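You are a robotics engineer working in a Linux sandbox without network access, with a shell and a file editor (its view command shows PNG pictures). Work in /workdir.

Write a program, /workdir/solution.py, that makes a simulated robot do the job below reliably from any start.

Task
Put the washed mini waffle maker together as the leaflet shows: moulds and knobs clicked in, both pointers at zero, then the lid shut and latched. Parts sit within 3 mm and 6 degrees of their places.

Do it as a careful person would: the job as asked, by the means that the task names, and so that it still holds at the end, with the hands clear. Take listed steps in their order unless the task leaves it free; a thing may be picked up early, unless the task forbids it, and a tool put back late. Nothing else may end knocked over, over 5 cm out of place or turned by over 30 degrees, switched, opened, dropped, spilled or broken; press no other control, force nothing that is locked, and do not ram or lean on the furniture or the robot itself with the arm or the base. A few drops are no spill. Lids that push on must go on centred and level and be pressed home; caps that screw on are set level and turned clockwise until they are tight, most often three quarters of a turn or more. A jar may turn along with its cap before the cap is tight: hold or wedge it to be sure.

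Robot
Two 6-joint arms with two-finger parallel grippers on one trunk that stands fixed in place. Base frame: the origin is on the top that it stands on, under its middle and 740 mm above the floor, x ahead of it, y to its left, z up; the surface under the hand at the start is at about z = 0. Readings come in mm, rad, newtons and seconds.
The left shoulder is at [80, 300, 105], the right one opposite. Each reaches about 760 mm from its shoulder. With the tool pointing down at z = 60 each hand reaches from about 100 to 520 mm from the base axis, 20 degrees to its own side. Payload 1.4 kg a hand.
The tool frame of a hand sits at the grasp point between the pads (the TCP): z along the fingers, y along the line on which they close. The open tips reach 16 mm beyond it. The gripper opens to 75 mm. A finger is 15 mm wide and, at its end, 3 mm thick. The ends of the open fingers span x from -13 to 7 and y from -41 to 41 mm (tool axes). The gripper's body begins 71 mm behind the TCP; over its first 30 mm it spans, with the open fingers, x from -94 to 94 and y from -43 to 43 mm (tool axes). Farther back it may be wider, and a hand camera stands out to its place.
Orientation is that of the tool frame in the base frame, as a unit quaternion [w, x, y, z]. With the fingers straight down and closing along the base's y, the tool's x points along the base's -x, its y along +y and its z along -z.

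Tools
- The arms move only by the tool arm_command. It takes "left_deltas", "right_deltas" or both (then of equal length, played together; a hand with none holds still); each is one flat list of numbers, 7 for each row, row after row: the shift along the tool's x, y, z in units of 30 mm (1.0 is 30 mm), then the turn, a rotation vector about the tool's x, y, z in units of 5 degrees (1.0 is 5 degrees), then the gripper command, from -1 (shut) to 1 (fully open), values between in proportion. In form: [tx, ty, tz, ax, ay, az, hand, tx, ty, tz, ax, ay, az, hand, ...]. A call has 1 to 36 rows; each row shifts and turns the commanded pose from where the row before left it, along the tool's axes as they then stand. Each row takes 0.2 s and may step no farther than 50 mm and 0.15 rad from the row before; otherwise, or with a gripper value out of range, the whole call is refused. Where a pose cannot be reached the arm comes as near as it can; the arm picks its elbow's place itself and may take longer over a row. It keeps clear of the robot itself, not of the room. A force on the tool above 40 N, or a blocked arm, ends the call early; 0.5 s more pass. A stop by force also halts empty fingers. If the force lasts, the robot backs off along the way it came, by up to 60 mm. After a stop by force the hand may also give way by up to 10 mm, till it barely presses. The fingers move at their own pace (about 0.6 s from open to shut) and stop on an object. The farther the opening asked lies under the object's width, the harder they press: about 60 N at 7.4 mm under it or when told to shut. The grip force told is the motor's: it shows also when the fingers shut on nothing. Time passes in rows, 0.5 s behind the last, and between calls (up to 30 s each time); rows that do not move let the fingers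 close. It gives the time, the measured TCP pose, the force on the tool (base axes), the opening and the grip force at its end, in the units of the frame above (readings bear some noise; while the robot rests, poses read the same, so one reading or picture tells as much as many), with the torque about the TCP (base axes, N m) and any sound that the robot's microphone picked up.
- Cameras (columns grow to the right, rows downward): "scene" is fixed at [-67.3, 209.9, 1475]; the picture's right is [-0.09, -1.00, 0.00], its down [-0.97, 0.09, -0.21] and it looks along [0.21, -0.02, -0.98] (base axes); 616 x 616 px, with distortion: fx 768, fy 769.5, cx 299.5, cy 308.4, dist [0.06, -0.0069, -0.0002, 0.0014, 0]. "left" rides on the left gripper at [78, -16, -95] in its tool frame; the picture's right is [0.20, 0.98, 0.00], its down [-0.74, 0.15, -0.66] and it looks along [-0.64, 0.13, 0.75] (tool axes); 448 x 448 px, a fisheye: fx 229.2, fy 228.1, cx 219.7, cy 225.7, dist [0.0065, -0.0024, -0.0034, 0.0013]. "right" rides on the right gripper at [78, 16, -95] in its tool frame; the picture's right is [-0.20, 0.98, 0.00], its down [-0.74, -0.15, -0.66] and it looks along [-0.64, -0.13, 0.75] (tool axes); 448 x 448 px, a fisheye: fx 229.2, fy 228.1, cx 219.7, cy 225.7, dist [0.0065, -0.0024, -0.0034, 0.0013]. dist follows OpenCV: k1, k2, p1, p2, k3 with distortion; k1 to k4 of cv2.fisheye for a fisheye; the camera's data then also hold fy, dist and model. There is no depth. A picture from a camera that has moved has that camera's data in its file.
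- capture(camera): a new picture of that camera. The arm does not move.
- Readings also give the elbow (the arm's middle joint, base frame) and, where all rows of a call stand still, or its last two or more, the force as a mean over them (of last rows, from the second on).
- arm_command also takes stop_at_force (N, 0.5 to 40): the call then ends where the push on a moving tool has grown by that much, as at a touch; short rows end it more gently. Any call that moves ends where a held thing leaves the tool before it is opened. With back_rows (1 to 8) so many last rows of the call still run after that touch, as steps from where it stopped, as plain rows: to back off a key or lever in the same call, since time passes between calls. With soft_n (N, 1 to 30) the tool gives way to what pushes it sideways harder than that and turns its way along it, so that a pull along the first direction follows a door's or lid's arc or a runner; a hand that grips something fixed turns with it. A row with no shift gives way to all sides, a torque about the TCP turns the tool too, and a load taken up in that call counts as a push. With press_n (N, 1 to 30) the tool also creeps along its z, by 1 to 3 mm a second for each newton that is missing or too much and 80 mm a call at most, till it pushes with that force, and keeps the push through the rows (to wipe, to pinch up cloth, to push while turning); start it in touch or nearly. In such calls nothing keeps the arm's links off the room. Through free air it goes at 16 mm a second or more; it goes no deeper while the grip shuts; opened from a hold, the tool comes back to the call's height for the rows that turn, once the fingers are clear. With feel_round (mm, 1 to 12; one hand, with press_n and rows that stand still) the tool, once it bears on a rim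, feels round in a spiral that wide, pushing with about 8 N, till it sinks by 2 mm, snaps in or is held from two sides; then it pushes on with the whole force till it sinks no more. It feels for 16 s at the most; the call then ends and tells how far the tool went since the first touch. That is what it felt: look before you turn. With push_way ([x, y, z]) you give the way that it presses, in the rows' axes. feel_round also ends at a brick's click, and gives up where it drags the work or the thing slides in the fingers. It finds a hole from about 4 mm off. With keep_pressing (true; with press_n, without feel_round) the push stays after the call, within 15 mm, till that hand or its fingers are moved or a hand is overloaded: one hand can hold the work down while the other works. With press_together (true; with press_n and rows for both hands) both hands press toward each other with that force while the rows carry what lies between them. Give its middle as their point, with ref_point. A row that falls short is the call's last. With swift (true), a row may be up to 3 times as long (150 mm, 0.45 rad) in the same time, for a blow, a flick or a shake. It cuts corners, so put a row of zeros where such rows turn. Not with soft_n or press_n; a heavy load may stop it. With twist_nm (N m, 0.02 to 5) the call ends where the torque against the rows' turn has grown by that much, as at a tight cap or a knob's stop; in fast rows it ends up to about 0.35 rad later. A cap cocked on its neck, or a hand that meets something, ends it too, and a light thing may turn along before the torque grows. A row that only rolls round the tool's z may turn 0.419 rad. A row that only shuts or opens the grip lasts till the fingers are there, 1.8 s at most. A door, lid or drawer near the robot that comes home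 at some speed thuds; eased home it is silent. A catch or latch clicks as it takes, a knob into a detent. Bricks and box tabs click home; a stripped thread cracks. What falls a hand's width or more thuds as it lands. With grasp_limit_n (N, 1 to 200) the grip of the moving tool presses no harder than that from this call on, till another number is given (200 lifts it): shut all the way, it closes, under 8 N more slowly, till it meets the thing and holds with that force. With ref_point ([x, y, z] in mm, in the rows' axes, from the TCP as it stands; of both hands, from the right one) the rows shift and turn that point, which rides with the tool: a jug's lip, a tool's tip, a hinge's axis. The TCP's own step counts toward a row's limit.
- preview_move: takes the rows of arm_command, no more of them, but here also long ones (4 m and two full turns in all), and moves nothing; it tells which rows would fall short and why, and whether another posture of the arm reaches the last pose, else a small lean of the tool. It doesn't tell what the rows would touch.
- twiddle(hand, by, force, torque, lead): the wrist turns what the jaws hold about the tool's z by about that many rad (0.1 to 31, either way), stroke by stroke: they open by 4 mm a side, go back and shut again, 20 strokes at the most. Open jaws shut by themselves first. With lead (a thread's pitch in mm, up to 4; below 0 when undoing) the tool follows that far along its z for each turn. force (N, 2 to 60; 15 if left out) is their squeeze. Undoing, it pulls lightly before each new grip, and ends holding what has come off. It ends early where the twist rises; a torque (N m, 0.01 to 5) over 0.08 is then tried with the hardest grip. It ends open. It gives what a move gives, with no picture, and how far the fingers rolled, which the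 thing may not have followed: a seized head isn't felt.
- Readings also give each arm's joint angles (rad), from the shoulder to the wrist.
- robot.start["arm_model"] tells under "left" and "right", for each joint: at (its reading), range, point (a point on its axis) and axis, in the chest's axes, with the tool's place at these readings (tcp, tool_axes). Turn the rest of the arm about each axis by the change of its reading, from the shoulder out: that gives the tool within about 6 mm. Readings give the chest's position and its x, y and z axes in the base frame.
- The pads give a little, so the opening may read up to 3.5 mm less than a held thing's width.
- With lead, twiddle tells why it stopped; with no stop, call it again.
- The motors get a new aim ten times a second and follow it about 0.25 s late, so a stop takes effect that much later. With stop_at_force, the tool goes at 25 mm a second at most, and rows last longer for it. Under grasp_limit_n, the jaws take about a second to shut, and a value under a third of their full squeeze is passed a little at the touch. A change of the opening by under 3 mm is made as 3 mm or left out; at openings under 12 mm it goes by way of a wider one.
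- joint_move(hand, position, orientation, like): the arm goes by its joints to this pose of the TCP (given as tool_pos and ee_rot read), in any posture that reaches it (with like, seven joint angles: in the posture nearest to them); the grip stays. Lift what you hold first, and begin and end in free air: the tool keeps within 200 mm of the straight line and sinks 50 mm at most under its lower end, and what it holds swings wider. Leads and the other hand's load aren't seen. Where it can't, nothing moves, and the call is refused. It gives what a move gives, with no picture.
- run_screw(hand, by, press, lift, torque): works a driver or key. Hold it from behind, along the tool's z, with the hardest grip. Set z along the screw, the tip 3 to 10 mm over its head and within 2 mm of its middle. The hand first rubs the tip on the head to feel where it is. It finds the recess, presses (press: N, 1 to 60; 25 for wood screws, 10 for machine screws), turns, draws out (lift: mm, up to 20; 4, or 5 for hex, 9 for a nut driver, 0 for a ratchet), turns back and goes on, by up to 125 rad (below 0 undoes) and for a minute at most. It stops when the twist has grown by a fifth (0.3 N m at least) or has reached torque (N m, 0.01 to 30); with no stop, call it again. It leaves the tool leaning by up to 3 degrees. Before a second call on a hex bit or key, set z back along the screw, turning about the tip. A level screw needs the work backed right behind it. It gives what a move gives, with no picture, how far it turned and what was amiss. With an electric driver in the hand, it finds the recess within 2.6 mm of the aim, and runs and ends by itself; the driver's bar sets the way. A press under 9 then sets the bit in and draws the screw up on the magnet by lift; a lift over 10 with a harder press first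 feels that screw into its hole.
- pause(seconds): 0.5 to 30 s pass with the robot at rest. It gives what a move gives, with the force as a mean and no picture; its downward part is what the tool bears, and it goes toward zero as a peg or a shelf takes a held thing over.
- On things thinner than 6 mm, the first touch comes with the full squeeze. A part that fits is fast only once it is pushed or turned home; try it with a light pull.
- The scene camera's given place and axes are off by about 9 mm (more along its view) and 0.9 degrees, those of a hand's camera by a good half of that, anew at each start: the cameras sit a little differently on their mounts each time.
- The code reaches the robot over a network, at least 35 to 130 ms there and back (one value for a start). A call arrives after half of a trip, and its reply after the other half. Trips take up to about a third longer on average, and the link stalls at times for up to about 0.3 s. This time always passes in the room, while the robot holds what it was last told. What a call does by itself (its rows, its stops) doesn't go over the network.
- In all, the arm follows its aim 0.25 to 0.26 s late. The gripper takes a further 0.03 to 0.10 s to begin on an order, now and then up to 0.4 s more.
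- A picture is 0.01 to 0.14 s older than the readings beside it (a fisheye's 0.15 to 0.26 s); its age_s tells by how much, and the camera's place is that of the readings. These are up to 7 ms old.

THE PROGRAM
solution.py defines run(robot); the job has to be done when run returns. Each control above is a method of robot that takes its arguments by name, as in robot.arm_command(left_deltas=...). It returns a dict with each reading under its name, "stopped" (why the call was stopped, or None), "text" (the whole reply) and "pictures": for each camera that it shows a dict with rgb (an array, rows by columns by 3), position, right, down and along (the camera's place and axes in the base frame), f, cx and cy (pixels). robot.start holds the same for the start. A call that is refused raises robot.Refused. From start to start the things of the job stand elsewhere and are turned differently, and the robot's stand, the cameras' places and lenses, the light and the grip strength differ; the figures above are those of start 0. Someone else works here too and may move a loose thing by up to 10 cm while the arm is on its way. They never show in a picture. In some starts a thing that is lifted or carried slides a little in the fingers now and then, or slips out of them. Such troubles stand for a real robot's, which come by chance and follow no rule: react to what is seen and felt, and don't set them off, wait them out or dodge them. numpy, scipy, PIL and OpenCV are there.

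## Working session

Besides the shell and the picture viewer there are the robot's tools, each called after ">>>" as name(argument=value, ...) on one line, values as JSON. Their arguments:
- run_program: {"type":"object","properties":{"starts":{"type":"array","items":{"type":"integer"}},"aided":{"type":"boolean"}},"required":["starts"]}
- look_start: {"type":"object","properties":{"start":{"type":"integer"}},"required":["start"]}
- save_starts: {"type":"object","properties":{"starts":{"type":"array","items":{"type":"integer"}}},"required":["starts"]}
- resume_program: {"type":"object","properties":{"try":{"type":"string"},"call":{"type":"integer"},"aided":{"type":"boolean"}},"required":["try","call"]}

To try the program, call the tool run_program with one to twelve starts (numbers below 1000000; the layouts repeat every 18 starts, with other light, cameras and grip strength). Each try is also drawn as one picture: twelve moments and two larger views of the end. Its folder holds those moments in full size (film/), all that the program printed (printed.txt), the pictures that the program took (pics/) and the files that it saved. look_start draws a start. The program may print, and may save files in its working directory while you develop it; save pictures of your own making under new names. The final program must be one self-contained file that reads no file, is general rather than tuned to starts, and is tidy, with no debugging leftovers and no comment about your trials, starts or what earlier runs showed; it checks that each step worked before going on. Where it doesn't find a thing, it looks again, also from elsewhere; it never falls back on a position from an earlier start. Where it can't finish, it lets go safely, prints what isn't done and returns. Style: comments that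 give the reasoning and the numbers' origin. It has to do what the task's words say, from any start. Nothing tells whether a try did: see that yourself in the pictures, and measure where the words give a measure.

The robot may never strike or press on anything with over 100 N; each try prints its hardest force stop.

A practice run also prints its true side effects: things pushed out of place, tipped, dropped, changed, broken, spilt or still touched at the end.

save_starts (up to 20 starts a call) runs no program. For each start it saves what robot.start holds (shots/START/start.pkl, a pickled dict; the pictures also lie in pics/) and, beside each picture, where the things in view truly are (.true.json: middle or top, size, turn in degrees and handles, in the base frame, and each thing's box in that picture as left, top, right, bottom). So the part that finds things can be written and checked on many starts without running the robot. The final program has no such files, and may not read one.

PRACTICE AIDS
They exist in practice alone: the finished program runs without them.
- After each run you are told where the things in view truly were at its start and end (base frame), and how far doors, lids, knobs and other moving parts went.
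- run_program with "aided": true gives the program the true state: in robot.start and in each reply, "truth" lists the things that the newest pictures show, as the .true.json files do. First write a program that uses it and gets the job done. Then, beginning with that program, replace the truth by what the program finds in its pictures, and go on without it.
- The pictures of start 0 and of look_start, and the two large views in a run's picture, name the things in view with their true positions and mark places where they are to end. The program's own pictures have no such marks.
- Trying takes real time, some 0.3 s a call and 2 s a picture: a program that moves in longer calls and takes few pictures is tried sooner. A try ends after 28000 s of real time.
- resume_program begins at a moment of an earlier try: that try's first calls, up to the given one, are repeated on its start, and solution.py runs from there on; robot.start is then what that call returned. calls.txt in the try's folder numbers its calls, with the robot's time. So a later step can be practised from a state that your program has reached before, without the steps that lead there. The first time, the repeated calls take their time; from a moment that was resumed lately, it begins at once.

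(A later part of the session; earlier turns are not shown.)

```bash
cd /workdir; cat src/60_room.py src/70_plan.py
```

```text
# --------------------------------------------------------------------------- the room
# The hand as points with a radius, in the tool's axes. The radii hold a margin that grows with the
# distance from the fingertips, which is all that the camera guides.

# Sections of a finger: z, x of its sloping front edge (the back edge is at 7), thickness, margin.
SECTIONS = np.array([(-64, -85, 28, 5), (-47, -85, 28, 5), (-35, -51, 19, 4), (-24, -41, 14, 3), (-12, -30, 8, 2),
                     (-3, -21, 6, 1), (6, -13, 4.5, 0), (16, -3, 3, 0)])
FINGER = np.array([(x, y, z, margin) for z in np.r_[16:-30:-5, -35, -41, -47, -64]
                   for front, thick, margin in [[np.interp(z, SECTIONS[:, 0], column) for column in SECTIONS.T[1:]]]
                   for x in np.linspace(front, 7, int((7 - front) / (8 + 2 * margin)) + 2) for y in (0, thick)])
PALM = np.array([(x, y, z, 6) for x in (-94, -60, -26, 8) for y in (-43, 0, 43) for z in (-62, -82)] +
                [(-44, 0, z, 36) for z in (-100, -130, -160)] +         # the roll joint's housing
                [(85, -16, -95, 23), (50, -16, -95, 18)])               # the camera and its stalk
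TABLE = solid(np.eye(4), (-900, 900), (-900, 900), (-99, 0))
WALL_ROOM = 158.0           # from the maker's middle: what the hand needs to ease the lid home
MOST_PULL = 38.0            # the maker may not end 50 mm from where it stood


def hinged(angle):
    """How the lid has moved, in the maker's frame, when it is raised by this angle (180 is shut)."""
    return HINGE @ spin(x=-angle) @ inv(HINGE)


def arm_points(arm, q, opening):
    """Points (x, y, z, radius) of the hand and of the wrist, whose motor stands out 90 mm."""
    pose, axes, points = arm.kin.chain(q + arm.offsets)
    finger = FINGER + [0, opening / 2, 0, 0]
    hand = np.vstack([finger, finger * [1, -1, 1, 1], PALM])
    middle = points[5] + axes[5] * ((points[4] - points[5]) @ axes[5])
    ring = [middle + 90 * arm.sign * axes[4] + 32 * (np.cos(a) * axes[3] + np.sin(a) * np.cross(axes[4], axes[3]))
            for a in np.arange(8) * np.pi / 4]
    places = np.vstack([carry(pose @ arm.mirror, hand[:, :3]), ring, points[3], (points[2] + points[3]) / 2])
    return np.column_stack([carry(arm.base, places), np.r_[hand[:, 3], [6] * 8, 48, 40]])


class Room:
    """What is known of the surroundings, to keep the arm clear of them."""

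    def __init__(self, foot):
        self.maker, self.lid = None, 0.0
        self.loose, self.seated = [], []        # in the base frame and in the maker's
        self.heeded = SURE                      # the least weight of the loose parts that the arm avoids
        self.rightmost = np.inf                 # right of all parts lie other people's things
        self.gap = None                         # the middle of the gap between the leaflets
        self.wall = None                        # y of the side wall
        self.pulled = 0.0                       # how far the maker has been drawn from it
        # The robot's mast, and the plate and the housing of the left arm's foot.
        self.fixed = [solid(np.eye(4), (-50, 50), (-50, 50), (0, 400), 50),
                      solid(shift(*foot), (-35, 35), (-100, 100), (0, 5)),
                      solid(shift(*foot), (-40, 40), (-40, 40), (0, 110), 40)]

    def add_wall(self, y, slope):
        self.wall = y
        self.fixed.append(solid(flat(self.maker[0, 3], y, np.degrees(slope)), (-900, 900), (-2, 300), (0, 900)))

    def add_leaflets(self, x, left_end, right_start):
        """Two leaflets on deep stands, in one plane with a gap between."""
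        self.gap = np.array([x, (left_end + right_start) / 2])
        for ys in ((left_end - 6, 900), (-900, right_start + 6)):
            self.fixed.append(solid(shift(x) @ spin(y=LEAN), (-5, 250), ys, (-140, 305)))

    def maker_solids(self, lid=None):
        pose, turned = self.maker, self.maker @ hinged(self.lid if lid is None else lid)
        return [solid(pose, (-151, 104), (-77, 77), (0, 38), 10),           # the base
                solid(pose, (-90, 98), (-105, -78), (20, 56)),              # the hinge
                solid(turned, (-102, 102), (-260.5, -105), (2, 36), 10),
                solid(turned, (-112, -100), (-198, -169), (29, 35)),        # the lid's tab
                solid(turned, (-21, 21), (-294, -258), (20, 33)),           # its handle
                solid(pose, (-147, -113), (-15, 15), (38, 54))]             # the latch

    def overhangs(self, part):
        """Whether the open lid's tab or handle would catch a part as it is lifted off the table."""
        return not part.on_maker and distances(np.array(self.maker_solids()[3:5]), part.outline() + [0, 0, 30]).min() < 6

    def pull(self):
        """How far the maker may yet be drawn from the wall, to give the hand room."""
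        length = min(WALL_ROOM - (self.wall - self.maker[1, 3]), MOST_PULL - self.pulled)
        return length * (length > 5)

    def drawn(self, share=1.0):
        """The maker's pose after this share of the pull, which also squares it to the wall."""
        return shift(y=-share * self.pull()) @ self.maker @ spin(z=-share * max(yaw_of(self.maker), 0) * (self.pull() > 0))

    def in_the_way(self, part):
        """Whether the pull would bring the lid or its handle so near to a part that no finger fits between."""
        solids, rim = np.array(self.maker_solids()), part.outline() + [0, 0, 25]
        now, *later = (distances(solids, carry(self.maker @ inv(self.drawn(share)), rim)).min() for share in (0, 0.5, 1))
        return not part.on_maker and min(later) < np.clip(now - 3, 5, 18)

    def standing(self):
        """All but the loose parts."""
        if self.maker is None:
            return np.array(self.fixed)
        seated = [part.solid(self.maker @ hinged(self.lid if part.pose[1, 3] < HINGE[1, 3] else 0))
                  for part in self.seated]
        shafts = [solid(self.maker @ shift(-130, y), (-4, 4), (-4, 4), (38, 49), 4) for y in (-46.6, 46.6)]
        return np.array(self.fixed + self.maker_solids() + shafts + seated)

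    def things(self, without=None):
        loose = [part.solid() for part in self.loose if part is not without and part.weight > self.heeded]
        return np.vstack([self.standing(), *loose])

    def solids(self, without=None):
        return np.vstack([TABLE, self.things(without)])


def clearance(arm, q, opening, solids, held=None):
    """Least distance of the arm, and of the part in its fingers, from the solids, from the other arm
    and from its own shoulder, less the margins."""
    points = arm_points(arm, q, opening)
    if held is not None:
        outline = carry(arm.model(q), held.outline())
        points = np.vstack([points, np.column_stack([outline, np.zeros(len(outline))])])
    return min((distances(np.vstack([solids, arm.neighbour]), points[:, :3]) - points[:, 3]).min(), arm.leeway(q) - 3)


# --------------------------------------------------------------------------- planning

SEAT_Z = 37.0               # a seated part's underside
TIP = shift(2, 0, 16)       # the middle of the fingertips' ends, in the tool's axes
FINGERTIP = np.array([(x, y, z) for z in range(16, -12, -1) for x in (z - 19, 7) for y in (0, 5.4 - 0.15 * z)])
# The leaflet's steps 2 to 6. Far seats come first, so that parts don't hide them from the camera.
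SEATS = ([(MOULD, shift(35 * x, 35 * y, SEAT_Z)) for x, y in CORNERS] +
         [(MOULD, LID_SEATS @ shift(35 * x, 35 * y, SEAT_Z)) for x, y in CORNERS] +
         [(TROUGH, shift(84 * x, 0, SEAT_Z)) for x in (1, -1)] +
         [(CUP, shift(84 * x, 57.8 * y, SEAT_Z)) for y in (-1, 1) for x in (-y, y)] +
         [(HEAT, shift(-130, 46.6, SEAT_Z + 1)), (TIMER, shift(-130, -46.6, SEAT_Z + 1))])
PITCHES = (5, 10, 0, 15, -5, 20, -10, 24, -15, 28, -20)
HOVER = 15.0                # height of the last look before a descent
ROOMY = 5.0                 # more clearance than this is worth nothing


def grasp(heading, pitch):
    """The tool's pose in a part's frame. The fingertips stay 6 mm over the underside, since
    the seats' rims come up to 4."""
    tips = 6 + 5 * abs(np.sin(np.radians(pitch)))
    return tool_down((0, 0, tips), heading, pitch) @ inv(TIP)


def posture_cost(arm, pose, opening, solids, leeway=0.0):
    """How cramped it is to settle over a pose and go down to it; inf if that can't be done, or only
    with less than this leeway at the shoulder."""
    if any(gap(pose, snag) < 12 and np.linalg.norm(to_six(inv(snag) @ pose)[3:]) < 0.35 for snag in arm.snags):
        return np.inf
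    q = arm.joints(pose, 0.1)
    least = -1 if q is None else clearance(arm, q, opening, solids)
    if least <= 0:
        return np.inf
    back = arm.above(q, HOVER) - arm.sides(q) * (BACK_OFF - DEAD_BAND)
    least, near = min(least, clearance(arm, back, opening, solids) + 3), min(arm.leeway(q), arm.leeway(back))
    if least <= 0 or near < leeway or arm.kin.room(back) < 0.05:
        return np.inf
    return (4 * max(ROOMY - least, 0) + 4 * max(25 - near, 0) + 3 * abs(q[5]) +
            40 * max(0.2 - arm.kin.room(q), 0) + 100 * max(BENT_ELBOW - q[2], 0))


class Plan:
    """A way to take a part to its seat: the grasp, and the part's poses at both ends. A part that
    looks the same after a turn may be turned so at either end."""

    def __init__(self, cost=np.inf, grip=None, width=0.0, turn=0.0, goal=None):
        self.cost, self.grip, self.width, self.turn, self.goal = cost, grip, width, turn, goal


def grasps(kind):
    """The ways to hold a part: cost, grasp, and the part's width between the pads."""
    # A mould takes a hard push, under which a slanting hand would slide off forward.
    for pitch in (pitch for pitch in PITCHES if kind is not MOULD or pitch <= 20):
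        for heading in {180: (0, 90), 360: range(0, 360, 10)}.get(kind.period, (0,)):
            # The camera looks down by 49 degrees less the pitch; a flat view measures badly.
            yield abs(pitch - 5) * 0.4 + max(pitch - 20, 0), grasp(heading, pitch), 2 * kind.half[int(heading != 90)]


def best_turn(arm, kind, pose, grip, opening, solids, pressed=False):
    """The least posture cost among the turns that leave a part looking the same, and that turn.
    A part that is to be pressed home tends to jam if the fingers lean across the plane of the arm."""
    def cost(tool):
        across = np.degrees(np.arcsin(abs(np.cross(arm.outward(tool)[0], tool[:3, 2])[2])))
        return posture_cost(arm, tool, opening, solids, 12) + pressed * 2 * max(across - 6, 0)

    return min((cost(pose @ spin(z=turn) @ grip), turn) for turn in range(0, 360, kind.period or 15))


def plan_move(arm, room, part, seat, instead_of=None, squeeze=0.0):
    """The best plan for a part and a seat. With squeeze (mm) the hand may use up that much of its margins."""
    kind, solids, best = part.kind, room.solids(without=instead_of), Plan()
    solids[:, 12:15] -= squeeze
    for cost, grip, width in () if room.overhangs(part) else grasps(kind):
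        if cost < best.cost:
            take, turn = best_turn(arm, kind, part.pose, grip, min(width + 12, 75), solids)
            if cost + take < best.cost:
                put, goal = best_turn(arm, kind, room.maker @ seat, grip, width + 8, solids, kind.clicks)
                if cost + take + put < best.cost:
                    best = Plan(cost + take + put, grip, width, turn, seat @ spin(z=goal))
    return best


def cramped(arm, room, kind, seat):
    """Whether the wall leaves no grasp that sets a part into this seat with a good view of it."""
    solids = np.vstack([TABLE, room.standing()])
    return not any(best_turn(arm, kind, room.maker @ seat, grip, width + 8, solids)[0] < np.inf
                   for cost, grip, width in grasps(kind) if cost < 7)


def polar(arm, place):
    """Distance and direction of a place from the arm's foot."""
    x, y = place[:2] - arm.foot
    return np.hypot(x, y), np.degrees(np.arctan2(y, x))


def viewpoints(arm, room, place, count):
    """Up to so many joint angles from which the camera sees a place well, past the open fingers,
    each from another side; best first."""
    solids, (radius, azimuth) = room.solids(), polar(arm, place)
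    aim = carry(flat(*arm.foot, azimuth), (np.clip(radius, 165, 640), 0, 0))    # the hand's range
    blockers, rolls = room.standing(), []
    for short, swing, pitch in itertools.product((0, 50, 100, 160), (0, -35, 35, -70, 70, -100, 100), (5, 20, -15, 30)):
        pose = flat(*aim[:2], azimuth + swing, place[2]) @ tool_down((-short - 10, 0, 70 + short / 3), 0, pitch)
        q = arm.joints(pose)
        if (q is not None and all(abs(q[5] - roll) > 0.8 for roll in rolls) and
                min(clearance(arm, at, 75, solids) for at in (q, arm.backed(q))) > 8 and arm.leeway(q) > 25 and
                not hidden(blockers, carry(pose, arm.mount[:3, 3]), place[None] + [0, 0, 20])[0]):
            yield q
            rolls.append(q[5])
            if len(rolls) == count:
                return


class Hold:
    """A way to get hold of a part on the table: the tool's pose, the opening that it comes with, and
    the width that the fingers then shut on (None if they don't). The pads may square the part to a new pose."""

    def __init__(self, cost, pose, opening, width, squared):
        self.cost, self.pose, self.opening, self.width, self.squared = cost, pose, opening, width, squared


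def pokes(mould, azimuth):
    """Ways to put the shut fingertips into a mould's hollow. From a lean of about 36 degrees on, they slide off it."""
    spots = [mould.pose[:3, :3] @ (10 * x, 10 * y, 0) for x, y in [(0, 0)] + CORNERS]
    spots.append(carry(spin(z=azimuth), (-14, 0, 0)))
    for spot, lean, swing, roll in itertools.product(spots, range(-36, 37, 6), (0, 20, -20), (0, 45, -45, 90, -90)):
        tip = tool_down(mould.pose[:3, 3] + spot + [0, 0, 10], azimuth + swing, lean)
        yield Hold(abs(lean) + np.linalg.norm(spot) + abs(swing) / 4 + (1 + (abs(roll) == 45)) * max(lean - 24, 0),
                   tip @ spin(z=roll) @ inv(TIP), 0, None, mould.pose)


def dips(part, azimuth):
    """Ways to dip one finger 7 mm into a trough or a cup. Opened by 20, the fingers then pinch its wall.
    Opened wider, the one finger only hooks it, but reaches up to 30 mm nearer to the foot."""
    kind = part.kind
    for lean, swing, roll in itertools.product(range(-36, 37, 6), (0, 30, -30), range(-105, 106, 15)):
        turn = tool_down((0, 0, 0), azimuth + swing - yaw_of(part.pose), lean) @ spin(z=roll)
        along_wall = abs(turn[2, 1]) < 0.2 and (kind.round or abs(turn[0, 1]) > 0.95)
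        for side, opening in itertools.product((1, -1), (20, 36, 60)[not along_wall:]):
            finger = (FINGERTIP + [0, opening / 2, 0]) * [1, side, 1]
            inner, outer = carry(turn, finger), carry(turn, finger * [1, -1, 1])
            tips = inner[inner[:, 2] < inner[:, 2].min() + 7]
            middle, play = (tips.max(0) + tips.min(0)) / 2, kind.half - 1.2 - np.ptp(tips, axis=0)[:2] / 2
            for end in () if play.min() < 0.5 + kind.round else (0,) if kind.round else (0, 1, -1):
                place = [0, end * (play[1] - 2), kind.height - 3.5] - middle
                if distances(part.solid()[None], carry(part.pose, outer + place)).min() > 4:
                    yield Hold(abs(lean) + abs(swing) / 10 + 15 * abs(end) + 2 * opening - 20,
                               part.pose @ shift(*place) @ turn, opening, 0 if opening == 20 else None, part.pose)


def pinches(part):
    """Ways to pinch a small part from outside. A trough may be pinched askew and off its middle, as
    long as the pads, 24 mm wide, stay short of its end: on a corner they would squeeze it out."""
    kind = part.kind
    spots = ([(0, heading, 0) for heading in range(0, 360, 15)] if kind.round else
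             [(side * (20 - abs(askew) / 2), heading, askew)
              for side, heading, askew in itertools.product((0, 1, -1), (90, 270), range(-32, 33, 8))])
    for (y, heading, askew), pitch, tilt in itertools.product(spots, range(-36, 43, 6), (0, 10, -10)):
        opening = 2 * kind.half[0] / np.cos(np.radians(askew)) + 24 * abs(np.tan(np.radians(askew))) + 12
        higher = max(opening / 2 * abs(np.sin(np.radians(tilt))) - 3, -1.5)     # for the lower finger's sake
        spot = part.pose @ shift(0, y) @ spin(z=askew)
        yield Hold(abs(pitch) + 2 * abs(askew) + 2 * abs(tilt) + abs(y) / 3,
                   spot @ shift(z=higher) @ spin(z=heading) @ spin(x=tilt) @ grasp(0, pitch),
                   opening, 2 * kind.half[0], spot @ shift(0, -y))


def holds(arm, room, part, to_lift=False):
    """The best ways to get hold of a part that no grasp suits. Since it needn't fit a seat, the hand
    may lean far, but the maker must not hide the part from the camera."""
    azimuth, options = polar(arm, part.pose[:3, 3])[1], [] if part.kind is MOULD else list(pinches(part))
    if not to_lift and part.kind.period != 360:
        options += (pokes if part.kind is MOULD else dips)(part, azimuth)
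    solids, blockers, good = room.solids(without=part), np.array(room.maker_solids()), []
    rim = part.outline() + [0, 0, part.kind.height]
    for hold in sorted(options, key=lambda hold: hold.cost):
        if len(good) >= 25 and hold.cost > good[0].cost:
            break
        unseen = hidden(blockers, carry(hold.pose, arm.mount[:3, 3]) + [0, 0, 22], rim).mean()
        hold.cost += np.inf if unseen > 0.5 else 80 * unseen + posture_cost(arm, hold.pose, hold.opening, solids)
        good = sorted(good + [hold] * int(hold.cost < np.inf), key=lambda hold: hold.cost)
    return good[:25]


def plan_drag(arm, room, part, good, taker):
    """The shortest way to slide a part to where good(part) holds, in easy reach of the arm that is to
    take it: the hold and the shift; or None. A part close to that arm's foot may be drawn just a little
    way, to where there are more ways to take it."""
    others, things, ways = room.solids(without=part), room.things(without=part), holds(arm, room, part)
    radius, azimuth = polar(taker, part.pose[:3, 3])
    rim = part.outline() + [0, 0, part.kind.height / 2]
    now = min(distances(things, rim).min(), 4) - 0.5
    swings = sorted(range(-165, 181, 15), key=abs)
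    whole = [(length, swing, False) for length in range(40, 241, 25) for swing in swings]
    short = [(length, swing, True) for length in (45, 35, 25) for swing in swings[:7] if radius < 125]
    for length, swing, any_place in whole + short:
        heading = np.radians(azimuth + swing + 180 * (radius > 300))
        way = length * np.array([np.cos(heading), np.sin(heading), 0])
        shares = np.linspace(0, 1, length // 15 + 1)[1:]
        x, y, _ = part.pose[:3, 3] + way
        if (not (any_place or 160 < polar(taker, np.array([x, y]))[0] < 500) or y < room.rightmost - 10 or
                distances(things, rim + way).min() < 12 or
                min(distances(things, rim + way * share).min() for share in shares) < now or
                part.kind.round and room.in_the_way(Part(part.kind, shift(*way) @ part.pose))):
            continue
        for hold in ways:
            if all(posture_cost(arm, shift(*way * share) @ hold.pose, hold.opening, others) < np.inf for share in shares):
                if any_place or good(Part(part.kind, shift(*way) @ hold.squared)):
                    return hold, way
                break
    return None


def free_spot(arm, room, held, opening, without=None):
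    """A pose of the tool at which the held part stands on a free and handy spot of the table, or None."""
    solids, things = room.solids(without), room.things(without)
    for space, radius, azimuth in itertools.product((30, 18, 8), (300, 350, 250, 400, 200, 450), range(-10, -76, -8)):
        options = []
        for yaw in range(0, 360, 15):
            there = Part(held.kind, flat(*arm.foot, azimuth) @ flat(radius, 0, yaw))
            if (there.pose[1, 3] > room.rightmost - 10 and not room.in_the_way(there) and
                    distances(things, there.outline() + [0, 0, 5]).min() > space):
                options.append((posture_cost(arm, there.pose @ inv(held.pose), opening, solids), yaw, there.pose))
        if options and min(options)[0] < 30:
            return min(options)[2] @ inv(held.pose)
    return None


def handle_grasp(angle, pitch, skew=0.0):
    """The tool's pose in the maker's frame when it pinches the sides of the lid's handle, which
    swivels between the pads as the lid rises by angle."""
    return hinged(angle) @ shift(0, -285, 26) @ spin(z=-skew) @ tool_down((0, 0, 0), 90, pitch + angle) @ shift(1, 0, -6)


def plan_lid(arm, room):
    """Angle, pitch and skew of handle_grasp along the lid's way, as far as the hand has room.
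    High up the wrist can't point straight down, so the pads have to stand askew on the handle;
    the pitches are chosen, by dynamic programming, to keep that skew small."""
    ways = {4: (0.0, [])}
    for angle in np.r_[0:169:6, 172, 175, 177, 179, 180]:
        solids, longer = np.array(room.fixed + room.maker_solids(angle)[:-2]), {}
        for pitch in range(-28, 45, 2 if angle > 160 else 4):
            options = [(cost + (pitch - before) ** 2, way) for before, (cost, way) in ways.items() if abs(pitch - before) <= 8]
            for skew in range(0, 27, 2) if options else ():
                q = arm.joints(room.maker @ handle_grasp(angle, pitch, skew), 0.04)
                if q is not None:
                    if clearance(arm, q, 42, solids) > (-5 if angle > 160 else 2):
                        longer[pitch] = (min(options)[0] + skew ** 2, min(options)[1] + [(angle, pitch, skew)])
                    break
        if not longer:
            break
        ways = longer
    way = np.array(min(ways.values())[1], float).reshape(-1, 3)
    if not len(way):
        raise Trouble("the fingers have no room at the lid's handle")
    way[1:, 2] = gaussian_filter1d(maximum_filter1d(way[:, 2], 3), 1.0)[1:]
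    return way


def flap_grasp(angle, heading, pitch):
    """The tool's pose in the maker's frame when its tips pinch the sides of the latch's flap."""
    return tool_down(carry(LATCH @ spin(y=angle), (-25, 0, 2)), heading, pitch) @ shift(-2, 0, -10)


def flap_push(angle, heading, tilt):
    """The tool's pose when the side of the shut fingers, 10 mm above their ends, lies against the
    flap's outer corner."""
    turn = spin(y=-tilt) @ tool_down((0, 0, 0), heading) @ shift(-2, 0, -6)
    section = carry(turn, [(x, y, 6) for x in (-13, 7) for y in (-4.5, 4.5)])
    return shift(*carry(LATCH @ spin(y=angle), (-30.5, 0, -1.5)) - [section[:, 0].max(), 0, 0]) @ turn


def first_clear(arm, room, pose_of, angles, choices, opening):
    """The first of the choices with which the arm has room at all these angles of the flap."""
    solids = np.array([TABLE] + room.fixed + room.maker_solids()[:-1] +
                      [part.solid(room.maker) for part in room.seated if part.kind.period == 360])
    for choice in choices:
        path = [arm.joints(room.maker @ pose_of(angle, *choice)) for angle in angles]
        if all(q is not None and clearance(arm, q, opening, solids) > -1.5 and arm.leeway(q) > 20 for q in path):
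            return choice
    raise Trouble("the hand has no room at the latch")
```

```bash
cd /workdir; sed -n 1,330p src/80_job.py
```

```text
# --------------------------------------------------------------------------- the job

CRUISE = 105.0              # the tool's height on the way: a held part clears the maker by 25 mm
FIRM = 200                  # the pads hold by friction of 0.4, so a push of 25 N needs the full grip
GENTLE = 20
LID_GRIP = 25
# Places to look from, high over whatever lies on the table: distance and direction from the arm's
# foot, swing of the heading, pitch, height, opening. The openings differ for calibrate_mount.
SURVEY = [(210, 20, 0, -15, 135, 50), (175, -10, 80, 0, 125, 75), (210, -35, 0, -15, 135, 75), (230, -60, 0, 0, 135, 25),
          (250, -78, 0, 0, 135, 75), (410, -68, 0, 0, 135, 50), (470, -45, 45, 0, 150, 0),
          (490, -32, -20, 0, 160, 0), (380, -42, 0, 0, 135, 75), (260, 4, -4, 3, 130, 75)]
# Places to look at the maker from, in its frame: place, heading, pitch.
MAKER_VIEWS = [((0, -40, 130), 0, 12), ((-170, -50, 120), 15, 0), ((-60, -75, 120), -65, 0),
               ((-30, -190, 110), 55, 0), ((10, -130, 170), 10, 25)]


class Job:
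    def __init__(self, robot):
        self.arm, self.parked = Arm(robot, "left"), Arm(robot, "right")
        self.room = Room(self.arm.foot)
        self.held = None            # the part in the fingers, in the tool's frame
        self.gripped = None         # its pose there when the fingers shut on it
        self.releases = 0           # how often the fingers have let go of a part
        self.flap, self.latched = 0.0, False

    # ---- getting about

    def go(self, q, tolerance=np.inf, opening=None):
        """Travel to q at a safe height; the fingers take the opening once they are up there. Where the
        direct way is tight, the wrist does its turning at a hub in front of the foot."""
        arm, solids = self.arm, self.room.solids()
        height = CRUISE + 35 * bool(self.room.lid)      # the shut lid stands 101 mm high
        up, down = arm.column(arm.q, height), arm.column(arm.backed(q), height)
        if opening not in (None, arm.opening):
            if len(up) > 1:
                arm.move(up[1:])
            arm.opening, up = opening, up[-1:]
        hub = arm.joints(tool_down((*(arm.foot + [280, -60 * arm.sign]), CRUISE + 20), -12 * arm.sign, 10))
        hubs = [np.r_[hub[:4], end[4:]] for end in (up[-1], down[-1])]
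        best = (-np.inf, None)
        for stations in ([], hubs[:1], hubs[1:], hubs, [hub]):
            path = arm.across([up[-1], *stations, down[-1]], height)
            free = [clearance(arm, at, max(arm.opening, arm.width), solids, self.held) for at in [up[-1]] + path]
            best = max(best, (min(free), path), key=lambda option: option[0])
            if min(free) >= min(10, free[0] - 0.5, free[-1] - 0.5):
                best = (min(free), path)
                break
        note("  tight way", best[0], free[0], free[-1]) if best[0] < 0 else None
        if best[0] < min(free[0], 0) - 12:      # twice the margins
            raise Trouble("the hand has no free way to (%.0f, %.0f, %.0f)" % tuple(arm.model(q)[:3, 3]))
        arm.settle(q, tolerance, up[1:] + best[1] + down[-2::-1])

    def reach(self, pose, margin=0.03):
        q = self.arm.joints(pose, margin)
        if q is None:
            raise Trouble("the arm does not reach (%.0f, %.0f, %.0f)" % tuple(pose[:3, 3]))
        return q

    def change_arms(self):
        """Park the arm where it began, and go on with the other one."""
        self.go(self.arm.kin.rest, opening=75)
        self.arm, self.parked = self.parked, self.arm
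        self.arm.sync()

    def let_go(self, opening):
        """Take the load off the fingers, so that they don't jump, then open them."""
        self.arm.move([(self.arm.q_aim + self.arm.q) / 2, self.arm.q])
        self.arm.grip(opening)

    def look_from(self, place, heading, pitch, opening=75):
        """A view from a pose, with more pitch if it takes that to reach; None if there's no room."""
        solids = self.room.solids()
        for extra in range(0, 30, 3):
            q = self.arm.joints(tool_down(place, heading, pitch + extra))
            if q is not None and clearance(self.arm, q, 75, solids, self.held) > 8:
                self.go(q, opening=opening if self.held is None else None)
                return self.arm.look()
        return None

    def survey(self, aside=0):
        """Views of the whole bench; aside turns the hand, which changes its shadows and the glare."""
        views = []
        for radius, azimuth, swing, pitch, z, opening in SURVEY:
            place = carry(flat(*self.arm.foot, azimuth), (radius, 0, z))
            views.append(self.look_from(place, azimuth + swing + aside, pitch, opening))
        return [view for view in views + [self.look_into_gap()] if view]

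    def maker_views(self):
        """Views of the maker from several sides."""
        for place, heading, pitch in MAKER_VIEWS:
            view = self.look_from(carry(self.room.maker, place), yaw_of(self.room.maker) + heading, pitch)
            if view:
                yield view

    def look_into_gap(self):
        if self.room.gap is not None:
            return self.look_from((*(self.room.gap - [15, 0]), 125), -15, 12)

    # ---- getting to know the place

    def explore(self):
        arm, room = self.arm, self.room
        arm.sync()
        views = self.survey()
        calibrate_mount(arm, views)
        room.maker = self.find_maker(views[-1])
        near = self.calibrate_on_maker()
        room.add_wall(*find_wall(views + near, room.maker)[1:])
        room.add_leaflets(*find_leaflets(views + near, room.maker, room.wall))
        note("maker", room.maker[:2, 3], yaw_of(room.maker), "wall", room.wall)
        for view in filter(None, views + near + [self.look_into_gap()]):
            self.take_stock(view)
        note(*[(part.kind.name[:4], *part.pose[:2, 3].round(), round(part.weight, 1)) for part in room.loose])

    def calibrate_on_maker(self):
        """Calibrate the arm and find the maker's exact place; returns the views that served."""
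        arm, room = self.arm, self.room
        for _ in range(3):      # a maker that is moved meanwhile spoils the round
            views, sightings = [], []
            for view in self.maker_views():
                fit = Fit(lambda pose: [maker_sight(view, pose)], room.maker, LOOSE, (10, 6, 4, 3, 2, 2))
                if fit.share < 0.7:
                    fit = search_maker(view)
                if fit.share > 0.6:
                    views.append(view)
                    sightings.append((view.q, inv(fit.pose) @ view.camera))
                    room.maker, error = calibrate_arm(arm, sightings)
            note("calibrated", len(sightings), error if sightings else 0)
            if len(sightings) > 2 and error < 2:
                return views
        raise Trouble("the views of the maker do not agree")

    def calibrate_on_mould(self, mould):
        """Calibrate the right arm, which has no good view of the maker, on a mould that the left one has seen.
        At first the two disagree by up to 30 mm, so it draws near in steps, each of which corrects its frame."""
        arm = self.arm
        views = [self.look_from((*arm.foot + [300, 40 * i], 140), 5 * i, 0, opening)
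                 for i, opening in enumerate((75, 50, 0, 25, 50, 75))]
        calibrate_mount(arm, [view for view in views if view])
        azimuth, misses = polar(arm, mould.pose[:3, 3])[1], 0
        for short, z in ((160, 125), (110, 105), (70, 90)):
            view = self.look_from(mould.pose[:3, 3] + carry(spin(z=azimuth), (-short, 0, z)), azimuth, 15)
            fit = view and search_mould(view, mould.pose)
            note("  mould", *([fit.share, fit.count, to_six(inv(mould.pose) @ fit.pose) * [1, 1, 1, 57, 57, 57], arm.q] if fit else []))
            if fit and fit.share > 0.55 and fit.count > 30:
                seen = calibrate_arm(arm, [(view.q, inv(fit.pose) @ view.camera)])[0]
                arm.base = shift(*(mould.pose - seen)[:2, 3]) @ arm.base
                note("  tuned", arm.offsets * 1000, to_six(arm.base))
            elif (misses := misses + 1) > 1:
                raise Trouble("the right hand's camera does not find the far mould")

    def find_maker(self, view):
        """Search for the maker in this view, and else from other places over the bench."""
        for x, y in ((330, 340), (380, 250), (280, 380), (300, 200)):
            fit = view and search_maker(view, self.room.seated, self.held)
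            if fit and fit.share > 0.55 and fit.count > 60:
                return flat(*fit.pose[:2, 3], yaw_of(fit.pose))
            view = self.look_from((x, y, 130), 0, 3)
        raise Trouble("the waffle maker is not to be seen")

    def sight_maker(self, view):
        """The maker's pose as this view has it, or None if it isn't where it was. What is left of
        the arm's errors is the same for the maker and the fingers, so it drops out."""
        room = self.room

        def fit_from(guess):
            return Fit(lambda pose: [maker_sight(view, pose, room.seated, self.held)], guess, (6, 6, 3, 1, 1, 1.5),
                       (10, 6, 4, 3, 2, 2))

        # In poor light a true fit finds 0.4 of the marks; one that has caught on the wrong rims, up to as many.
        fit = fit_from(room.maker)
        if 0.3 < fit.share < 0.5:
            fit = max([fit] + [fit_from(room.maker @ shift(*carry(spin(z=turn), (12, 0, 0)))) for turn in range(0, 360, 60)],
                      key=lambda fit: fit.count)
        note("  maker", fit.share, fit.count, to_six(inv(room.maker) @ fit.pose) * [1, 1, 1, 57, 57, 57])
        if fit.share < 0.38 or fit.count < 30:
            return None
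        room.maker = flat(*fit.pose[:2, 3], yaw_of(fit.pose))
        return fit.pose

    def strays(self, view, kind):
        """What look like parts of this kind that lie unseated on the maker: on the rims, or on other
        parts. The maker has many edges, so these finds have no weight yet."""
        room, found = self.room, []
        solids = np.array(room.fixed + room.maker_solids())
        known = [room.maker @ part.pose for part in room.seated if part.kind is kind]
        for z in (FLOOR + 2, FLOOR + 14):
            for part in find_on_maker(view, kind, z, solids):
                x, y, _ = carry(inv(room.maker), part.pose[:3, 3])
                if -160 < x < 110 and -270 < y < 85 and all(gap(part.pose, pose) > 12 for pose in known):
                    found.append(Part(kind, part.pose))
        return found

    def take_stock(self, view, fresh=False, stray=None):
        """Add what a view shows to the list of loose parts. A fresh view outweighs older ones.
        Parts of the stray kind are looked for on the maker, too."""
        room = self.room
        blockers = room.standing()
        found = find_parts(view, blockers)
        for part in self.strays(view, stray) if stray else ():
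            if all(gap(part.pose, other.pose) > 20 or not other.on_maker for other in room.loose):
                room.loose.append(part)
        for part in room.loose if fresh else ():     # what should show and doesn't, has gone
            rim = part.outline() + [0, 0, part.kind.height]
            if (not part.on_maker and all(gap(part.pose, other.pose) > 25 for other in found) and view.shows(view.camera, rim).all() and
                    gap(part.pose, view.camera) < 170 and not hidden(blockers, view.camera[:3, 3], rim).any()):
                part.weight = min(part.weight / 3, 1.0)
        for part in found:
            if part.weight > SURE:
                room.rightmost = min(room.rightmost, part.pose[1, 3])
            rivals = [other for other in room.loose if distances(other.solid()[None], part.pose[None, :3, 3])[0] < 10
                      or distances(part.solid()[None], other.pose[None, :3, 3])[0] < 10]
            for other in rivals:
                if other.kind is part.kind:
                    agree = part.weight < 0.8 and gap(part.pose, other.pose) < 8
                    if other.weight > 2 * part.weight and (agree or not fresh):
                        part.pose = other.pose
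                    part.weight += other.weight
                    part.peak = max(part.weight, other.peak)
            if all(other.kind is part.kind or other.weight < part.weight or fresh and part.weight > 0.8
                   for other in rivals):
                room.loose = [other for other in room.loose if other not in rivals] + [part]
        return [part for part in found if part in room.loose]

    def inspect(self, part):
        """Look at a part from close by, from more than one side if need be. If it isn't there, it
        is struck off. One on the maker has to show in the same place from two sides."""
        room, sighted, sure = self.room, [], part.peak > SURE and not part.on_maker
        for q in viewpoints(self.arm, room, part.pose[:3, 3], 3):
            self.go(q, opening=75)
            view = self.arm.look()
            found = self.strays(view, part.kind) if part.on_maker else self.take_stock(view, fresh=True)
            found = [seen for seen in found if seen.kind is part.kind and gap(seen.pose, part.pose) < 30]
            if not found and sure:      # steel may mirror its surroundings so that it takes a hint to see it
                fit = fit_part(view, part.kind, part.pose, room.standing())
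                note("  hint", part.kind.name, fit.share, fit.count, gap(fit.pose, part.pose))
                if fit.share > 0.55 and fit.count > 14:
                    part.pose, part.weight = levelled(fit.pose), 1.0
                    return part
            for seen in found:
                if not part.on_maker:
                    return seen
                if any(np.linalg.norm((seen.pose - other.pose)[:3, 3]) < 5 for other in sighted):
                    part.pose, part.weight = seen.pose, 1.0
                    return part
            sighted += found
            if not sure and not sighted:      # a faint find is worth only one look
                break
        room.loose = [other for other in room.loose if other is not part]
        return None

    # ---- one part

    def choose(self, kind, seat):
        """A loose part of this kind that has just been seen, and a plan for it."""
        arm, room = self.arm, self.room
        searches, tried, room.heeded = [0, -45, 45], [], SURE
        for _ in range(30):
            # Those on the maker or by its handle come first, then those that lie handy; faint finds are last.
            handle = room.maker @ shift(y=-295)
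            parts = sorted((part for part in room.loose if part.kind is kind and
                            all(gap(part.pose, pose) > 20 for pose in tried)),
                           key=lambda part: (not part.on_maker, part.weight < SURE, part.peak < SURE,
                                             gap(part.pose, handle) > 70, abs(polar(arm, part.pose[:3, 3])[0] - 330)))
            if not parts:
                if not searches:
                    break
                for view in self.survey(searches.pop(0)):
                    self.take_stock(view, fresh=True)
                for view in self.maker_views():
                    self.take_stock(view, fresh=True, stray=kind)
                tried, arm.snags, self.parked.snags = [], [], []
                room.heeded = 3 * SURE      # a false find may be what bars the way
                continue
            part = next((part for part in parts if part.on_maker or
                         part.weight > SURE and plan_move(arm, room, part, seat, part).grip is not None), parts[0])
            part = self.inspect(part)
            if part is None:
                continue
            plan = plan_move(arm, room, part, seat, part)
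            if plan.grip is not None:
                return part, plan
            if part.on_maker or not self.move_aside(
                    part, lambda there: plan_move(arm, room, there, seat, part).grip is not None):
                tried.append(part.pose)
        return None, None

    def refit(self, part):
        """Measure a part again from where the hand hovers; returns how far it was off."""
        room, view = self.room, self.arm.look()
        solids = np.array(room.maker_solids())
        if part.on_maker and not part.kind.clicks:      # the fingers hide some of its rim
            seen = next((seen.pose for seen in find_on_maker(view, part.kind, part.pose[2, 3], solids, 1.0)
                         if gap(seen.pose, part.pose) < 7), part.pose)
            part.pose = seen @ spin(z=180 * (abs(yaw_of(inv(seen) @ part.pose)) > 90))
            return 0.0
        fit = fit_part(view, part.kind, part.pose, solids, (12, 8, 5, 3, 2, 2))
        if fit.share < 0.6:
            near = [pose for kind, pose, _ in candidates(view, part.pose[2, 3]) if kind is part.kind and gap(pose, part.pose) < 25]
            fit = max([fit] + [fit_part(view, part.kind, guess, solids)
                               for guess in [fit.pose] + [flat(*pose[:2, 3], yaw_of(part.pose), pose[2, 3]) for pose in near]],
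                      key=lambda fit: fit.count)
        note("  refit", fit.share, fit.count, to_six(inv(part.pose) @ fit.pose) * [1, 1, 1, 57, 57, 57])
        if fit.share < (0.42 if part.kind is TROUGH else 0.5) or fit.count < 7:
            raise Trouble("the %s is not seen under the hand" % part.kind.name)
        off, part.pose = gap(part.pose, fit.pose), levelled(fit.pose)
        return off

    def come_down(self, part, offset, opening):
        """Bring the tool down to a pose in a part's frame, guided by the camera."""
        arm = self.arm
        try:
            self.go(arm.above(self.reach(part.pose @ offset), 22), 2, opening)
            for _ in range(3):
                off = self.refit(part)
                q = self.reach(part.pose @ offset)
                arm.settle(arm.above(q, 22), 1)
                if off < 5:
                    break
            # Shut fingers are only to get into a mould's hollow, where they may land on its studs.
            stopped = arm.descend(q)["stopped"]
            note("  came down", (arm.pose - arm.model(q))[:3, 3], arm.lifters(q))
            if stopped or arm.pose[2, 3] > arm.model(q)[2, 3] + (5.5 if opening else 10):
                raise Trouble("the fingers met something over the %s" % part.kind.name)
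        except Trouble:
            arm.snags += [part.pose @ offset] * (not part.on_maker)
            raise

    def take_hold(self, part, hold):
        arm = self.arm
```

```bash
cd /workdir; sed -n 331,650p src/80_job.py
```

```text
        note("hold", part.kind.name, part.pose[:2, 3], hold.opening, hold.width, "lean", np.degrees(np.arccos(-hold.pose[2, 2])), "cost", hold.cost)
        self.come_down(part, inv(part.pose) @ hold.pose, hold.opening)
        arm.snags.append(arm.pose)      # should the part stay where it is, another hold is tried next
        if hold.width is not None:
            arm.grip(0, 6, grasp_limit_n=GENTLE)
            note("  gripped", arm.width)
            if arm.width < hold.width / 2:
                raise Trouble("the fingers missed the %s" % part.kind.name)

    def move_aside(self, part, good):
        """Slide a part to where good(part) holds, or else lift it to a free spot; returns whether there was a way."""
        arm, room = self.arm, self.room
        drag = plan_drag(arm, room, part, good, arm)
        if drag:
            self.drag(part, *drag)
            return True
        for hold in [] if room.overhangs(part) else holds(arm, room, part, to_lift=True)[:3]:
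            held = Part(part.kind, inv(hold.pose) @ hold.squared)
            if free_spot(arm, room, held, hold.width + 12) is not None:
                self.take_hold(part, hold)
                self.held, self.gripped = held, held.pose
                room.loose.remove(part)
                self.put_back()
                return True
        return part.kind is MOULD and self.fetch(part, good)

    def fetch(self, mould, good):
        """Let the right arm slide a mould over to the left one; returns whether there was a way."""
        left, right, room = self.arm, self.parked, self.room
        place = mould.pose[:3, 3]
        if polar(left, place)[0] < 600 or polar(right, place)[0] > 680:      # each arm's reach ends at about 660
            return False
        self.change_arms()
        self.calibrate_on_mould(mould)
        drag = plan_drag(right, room, mould, good, left)
        if drag:
            self.drag(mould, *drag)
        self.change_arms()
        return bool(drag)

    def drag(self, part, hold, way):
        """Slide a part over the table. In a mould the fingers bear down; a small part would tip or
        wedge on a finger under that push, so the hand keeps its height instead."""
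        arm = self.arm
        note("drag", way)
        self.take_hold(part, hold)
        start, length = arm.pose @ TIP, np.linalg.norm(way)
        if part.kind is MOULD:
            arm.press(3)
            for _ in range(8):
                tip = arm.pose @ TIP
                left = length - (tip - start)[:3, 3] @ way / length
                note("  left", left, carry(arm.pose, TIP[:3, 3])[2] - part.pose[2, 3], arm.force)
                if left < 5 or arm.press(3, way * min(left, 60) / length, int(min(left, 60) / 6) + 2)["stopped"]:
                    break
                if (tip - arm.pose @ TIP)[2, 3] > 8:        # off the mould: it was left behind on this stretch
                    start = start + arm.pose @ TIP - tip
                    break
        else:
            for trail in arm.follow(arm.line(arm.pose, shift(*way) @ arm.pose, 8.0), 6, 15):
                note("  slid", trail, (arm.pose @ TIP - start)[:3, 3], arm.force, arm.width)
                if trail > 20:
                    break
        part.pose = shift(*(arm.pose @ TIP - start)[:2, 3]) @ part.pose
        if hold.width is not None:
            if (arm.pose @ TIP - start)[2, 3] > 2:
                arm.press(2, rows=3)
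            arm.grip(hold.opening)
        arm.rise(25)

    def pick(self, part, plan):
        arm, kind = self.arm, part.kind
        self.come_down(part, spin(z=plan.turn) @ plan.grip, min(plan.width + 12, 75))
        off = to_six(inv(arm.pose) @ part.pose @ spin(z=plan.turn) @ plan.grip)
        arm.grip(0, 6, grasp_limit_n=FIRM if kind.clicks else GENTLE)
        note("  gripped", arm.width, off * [1, 1, 1, 57, 57, 57])
        if abs(arm.width + 1 - plan.width) > 3.5:
            raise Trouble("the fingers closed to %.1f mm on the %s" % (arm.width, kind.name))
        # The pads centre the part and square it; only what is off in their own plane remains.
        self.gripped = from_six(off * [1, 0, 1, 0, 1, 0]) @ inv(plan.grip)
        self.held = Part(kind, self.gripped)
        self.room.loose.remove(part)

    def check_grip(self):
        if self.arm.width < self.held.kind.half[0]:
            raise Trouble("the %s has slipped from the fingers" % self.held.kind.name)

    def sight_held(self, view):
        """Measure how the part sits in the fingers: it may slide and tip in the plane of the pads."""
        held, mount, pads = self.held, self.arm.mount, shift(z=12)
        inner = inv(pads) @ self.gripped
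        self.check_grip()

        # Only a mould shows enough edges to tell its distance from the camera; of the others it is
        # taken that they slide downward if at all.
        spread = (4, 1, 4, 1, 5, 1) if held.kind is MOULD else (0.7, 0.7, 2.5, 1, 1.5, 2)

        def fit_from(start, rim):
            def sights(pose):
                return [(view, mount, moved(inner, part_sight(view, mount, held.kind, pose @ inner, rim=rim)[2]))]
            return Fit(sights, pads, spread, (6, 4, 3, 2, 2), start)

        fits = [fit_from(start, rim) for start in (pads, held.pose @ inv(inner)) for rim in held.kind.rims]
        if max(fit.share for fit in fits) < 0.55:
            fits += [fit_from(shift(x * spread[0], 0, z) @ pads, rim)
                     for x in (-1, 0, 1) for z in (-4, 0, 4, 8) for rim in held.kind.rims]
        fit = max(fits, key=lambda fit: fit.count)
        off = to_six(inv(pads) @ fit.pose)
        note("  held", fit.share, fit.count, len(fits), off * [1, 1, 1, 57, 57, 57])
        if fit.share < 0.3 and held.kind is CUP:    # its one edge fades in dim light; true_up checks the outcome
            held.pose = self.gripped
        elif (fit.share < (0.42 if held.kind is MOULD else 0.3) or abs(np.degrees(off[4])) > 6 or
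              not held.kind.clicks and abs(off[2]) > 3.6):
            raise Trouble("the %s has shifted in the fingers" % held.kind.name)
        else:
            held.pose = fit.pose @ inner

    def line_up(self, goal):
        """Bring the held part HOVER over its seat; returns the joint angles that seat it and the
        maker's pose."""
        arm, room = self.arm, self.room
        self.go(arm.above(self.reach(room.maker @ goal @ inv(self.held.pose)), 35), 3)
        for _ in range(6):
            view = arm.look()
            self.sight_held(view)
            maker = self.sight_maker(view)
            if maker is None:
                room.maker = self.find_maker(view)
                self.go(arm.above(self.reach(room.maker @ goal @ inv(self.held.pose)), 35), 3)
                continue
            q = self.reach(maker @ goal @ inv(self.held.pose))
            miss = to_six(inv(arm.model(arm.above(q, HOVER))) @ arm.pose)
            miss = max(np.linalg.norm(miss[:3]), 40 * np.linalg.norm(miss[3:]))     # 40 mm: a part's corner
            if miss > 0.7:
                arm.settle(arm.above(q, HOVER), 0.6 if miss < 10 else 1.5)
            if miss < 4:
                return q, maker
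        raise Trouble("the %s does not come to rest over its seat" % self.held.kind.name)

    def put(self, plan):
        """Lower the held part into its seat, press it home if it clicks, and let go. A steel part is
        not pressed: that would only push the soft hand aside."""
        arm, kind = self.arm, self.held.kind
        # A part that stays on the rim is tried a little nearer and farther: the camera judges that worst.
        for nudge in (0, -1.2, 1.2):
            q, maker = self.line_up(plan.goal @ shift(*nudge * plan.grip[:2, 0]))
            snaps = arm.snaps
            arm.descend(q)
            height = (inv(maker @ plan.goal) @ arm.pose @ self.held.pose)[2, 3]
            note("  down", to_six(inv(maker @ plan.goal) @ arm.pose @ self.held.pose) * [1, 1, 1, 57, 57, 57])
            if height > 7.5:        # the rim is 4 mm high, and the parts are guided to about 1.5
                raise Trouble("the %s stays %.0f mm over its seat" % (kind.name, height))
            if not kind.clicks or arm.snaps > snaps or arm.press_home():
                return self.release(plan.width + 8)
            arm.rise(HOVER)
        arm.snags.append(arm.model(q))
        raise Trouble("the %s does not go into its seat" % kind.name)

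    def release(self, opening):
        self.arm.grip(opening)
        self.held, self.releases = None, self.releases + 1
        self.arm.rise(25)

    def close_views(self, part):
        """Views of a part in the maker, each with the part's seat as it shows there: the first from where
        the hand is, if that is over it, then from other sides."""
        arm, room = self.arm, self.room
        over = gap(arm.pose, room.maker @ part.pose) < 20
        for q in itertools.chain([None] * over, viewpoints(arm, room, (room.maker @ part.pose)[:3, 3], 3 - over)):
            if q is not None:
                self.go(q, opening=75)
            view = arm.look()
            yield view, self.locate(view) @ part.pose

    def lie_of(self, part):
        """How a steel part lies in its seat's frame, or None if it isn't seen there. The rim of a tilted
        part is only some two pixels off, so a doubtful view is followed by others."""
        poses, total, weight = lies(part.kind), 0, 1e-6
        for view, seat in self.close_views(part):
            scores, share = rim_light(view, inv(seat) @ view.camera, part.kind, poses)
            total, weight = total + scores * share, weight + share
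            note("  lie", share, scores[0], scores[1:].max(), poses[1 + scores[1:].argmax()][:3, 3])
            if total[0] > 0.4 * weight and total[0] - total[1:].max() > 0.03:
                return poses[0]
        # An empty seat scores under 0.3 for flat; for a tilted part, flat falls behind by 0.1 or more.
        if total[0] > 0.35 * weight and total[0] - total[1:].max() > -0.05 * weight:
            return poses[0]
        return poses[np.argmax(total)] if np.max(total) > 0.45 * max(weight, 1) else None

    def reading_of(self, knob):
        """How far a seated knob's pointer is from zero (degrees): the mean of two views if the first is not near it."""
        turns = []
        for view, seat in self.close_views(knob):
            turn = pointer_of(view, view.camera, seat)[0]
            fit = fit_part(view, knob.kind, seat @ spin(z=turn), sink=0.3)
            note("  reading", fit.share, fit.count, turn, to_six(inv(seat) @ fit.pose) * [1, 1, 1, 57, 57, 57])
            if fit.share > 0.5 and fit.count > 15:
                turns.append(yaw_of(inv(seat) @ fit.pose))
                if len(turns) == 2 or abs(turns[0]) < 2:
                    break
        if not turns:
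            raise Trouble("the %s is not seen on its shaft" % knob.kind.name)
        return np.mean(turns)

    def true_up(self, part):
        """See that a knob points to zero, or that a steel part lies flat in its seat. If not, take hold
        of it where it is and ease it there. A steel part that won't go in is taken out again."""
        arm, room, kind = self.arm, self.room, part.kind
        for tries_left in range(5, -1, -1):
            lie = spin(z=self.reading_of(part)) if kind.clicks else self.lie_of(part)
            if lie is not None and lie[2, 3] == 0 and abs(yaw_of(lie)) < 3 + 2 * (tries_left < 3):     # the task allows 6
                return
            here = part.pose if lie is None else part.pose @ flat(*lie[:2, 3], yaw_of(lie))
            plans = (plan_move(arm, room, Part(kind, room.maker @ here), part.pose, squeeze=squeeze) for squeeze in (0, 2, 4))
            plan = next((plan for plan in plans if plan.grip is not None), None)
            if plan is None:
                break
            self.straddle(here @ spin(z=plan.turn) @ plan.grip, plan.width + 10)
            if not kind.clicks:     # after a trouble it is then set aside, or looked for
                self.held, self.gripped = Part(kind, inv(plan.grip)), inv(plan.grip)
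            self.pinch(plan.width, 2 * GENTLE if kind.clicks else GENTLE)
            if lie is None or not tries_left:
                break
            # The seat's wall stops a tilted part, so it may be moved a little too far.
            way = (room.maker @ part.pose - room.maker @ here)[:2, 3]
            arm.creep(way * max(1, 1.7 / (np.linalg.norm(way) + 1e-6)) * (not kind.clicks), -yaw_of(lie) * kind.clicks)
            self.release(plan.width + 8)
        raise Trouble("the %s does not sit right" % kind.name)

    def put_back(self):
        """Set the held part down on a free spot. It may have slid in the fingers, so the last stretch is felt."""
        arm, held = self.arm, Part(self.held.kind, self.gripped)
        spot = free_spot(arm, self.room, held, min(arm.width + 12, 75))
        if spot is None:
            raise Trouble("there is no room to set the %s down" % held.kind.name)
        note("set down at", spot[:2, 3])
        q = self.reach(spot)
        self.go(arm.above(q, 30), 2)
        self.check_grip()
        arm.descend(arm.above(q, 10))
        arm.press(3, rows=8)
        note("  set", arm.pose[:3, 3] - spot[:3, 3])
        self.room.loose.append(Part(held.kind, spot @ held.pose, 1.0))
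        self.release(min(arm.width + 12, 75))

    def recover(self):
        """After a trouble, get the hand free and empty. If a part has slipped out, look for it and return it."""
        arm, lost = self.arm, None
        if self.held is not None:
            arm.grip(0)
            if arm.width < self.held.kind.half[0]:
                lost, self.held = Part(self.held.kind, arm.pose @ self.held.pose), None
        if self.held is None:
            arm.grip(min(arm.width + 10, 75))
        if arm.pose[2, 3] < CRUISE - 15:
            arm.rise(25)
        else:
            arm.sync()
        if self.held is not None:
            self.put_back()
        if arm.side == "right":
            self.change_arms()
        if lost is not None:
            note("LOST at", lost.pose[:3, 3], carry(inv(self.room.maker), lost.pose[:3, 3]))
            for q in viewpoints(arm, self.room, np.r_[lost.pose[:2, 3], FLOOR], 2):
                self.go(q, opening=75)
                self.take_stock(arm.look(), fresh=True, stray=lost.kind)
        return lost

    def install(self, kind, seat, placed=None):
        """Fill one seat, or check the part that has been placed in it, with further tries after a trouble."""
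        troubled, self.arm.snags = False, []
        for _ in range(10):
            try:
                if troubled and self.recover() and not kind.clicks and self.lie_of(Part(kind, seat)) is not None:
                    placed = Part(kind, seat)       # it has slipped into its seat
                troubled = False
                if placed is None:
                    if cramped(self.arm, self.room, kind, seat):
                        self.clear_way()
                        self.make_room()
                    part, plan = self.choose(kind, seat)
                    if part is None:
                        break
                    note(kind.name, seat[:2, 3], "from", part.pose[:2, 3], "cost", plan.cost, "pitch", np.degrees(np.arccos(-plan.grip[2, 2])))
                    self.pick(part, plan)
                    self.put(plan)
                    placed = Part(kind, plan.goal)
                if kind is not MOULD:       # a mould that has snapped in can't sit wrong
                    self.true_up(placed)
                self.room.seated.append(placed)
                return
            except Trouble as trouble:
                print("Trying again:", trouble)
                note("TROUBLE", trouble)
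                troubled, placed = True, placed if self.held is None else None
        raise Trouble("a %s could not be put into its seat" % kind.name)

    def empty_seats(self):
        return [(kind, seat) for kind, seat in SEATS if all(gap(seat, part.pose) > 5 for part in self.room.seated)]

    def assemble(self):
        """Fill the seats in the leaflet's order. Then look over the parts that merely stand in theirs, till
        the fingers have had nothing to correct and so can't have upset any."""
        for kind, seat in self.empty_seats():
            self.install(kind, seat)
        for _ in range(3):
            releases = self.releases
            for part in [part for part in self.room.seated if not part.kind.clicks]:
                self.room.seated.remove(part)
                self.install(part.kind, part.pose, part)
            if self.releases == releases:
                break
```

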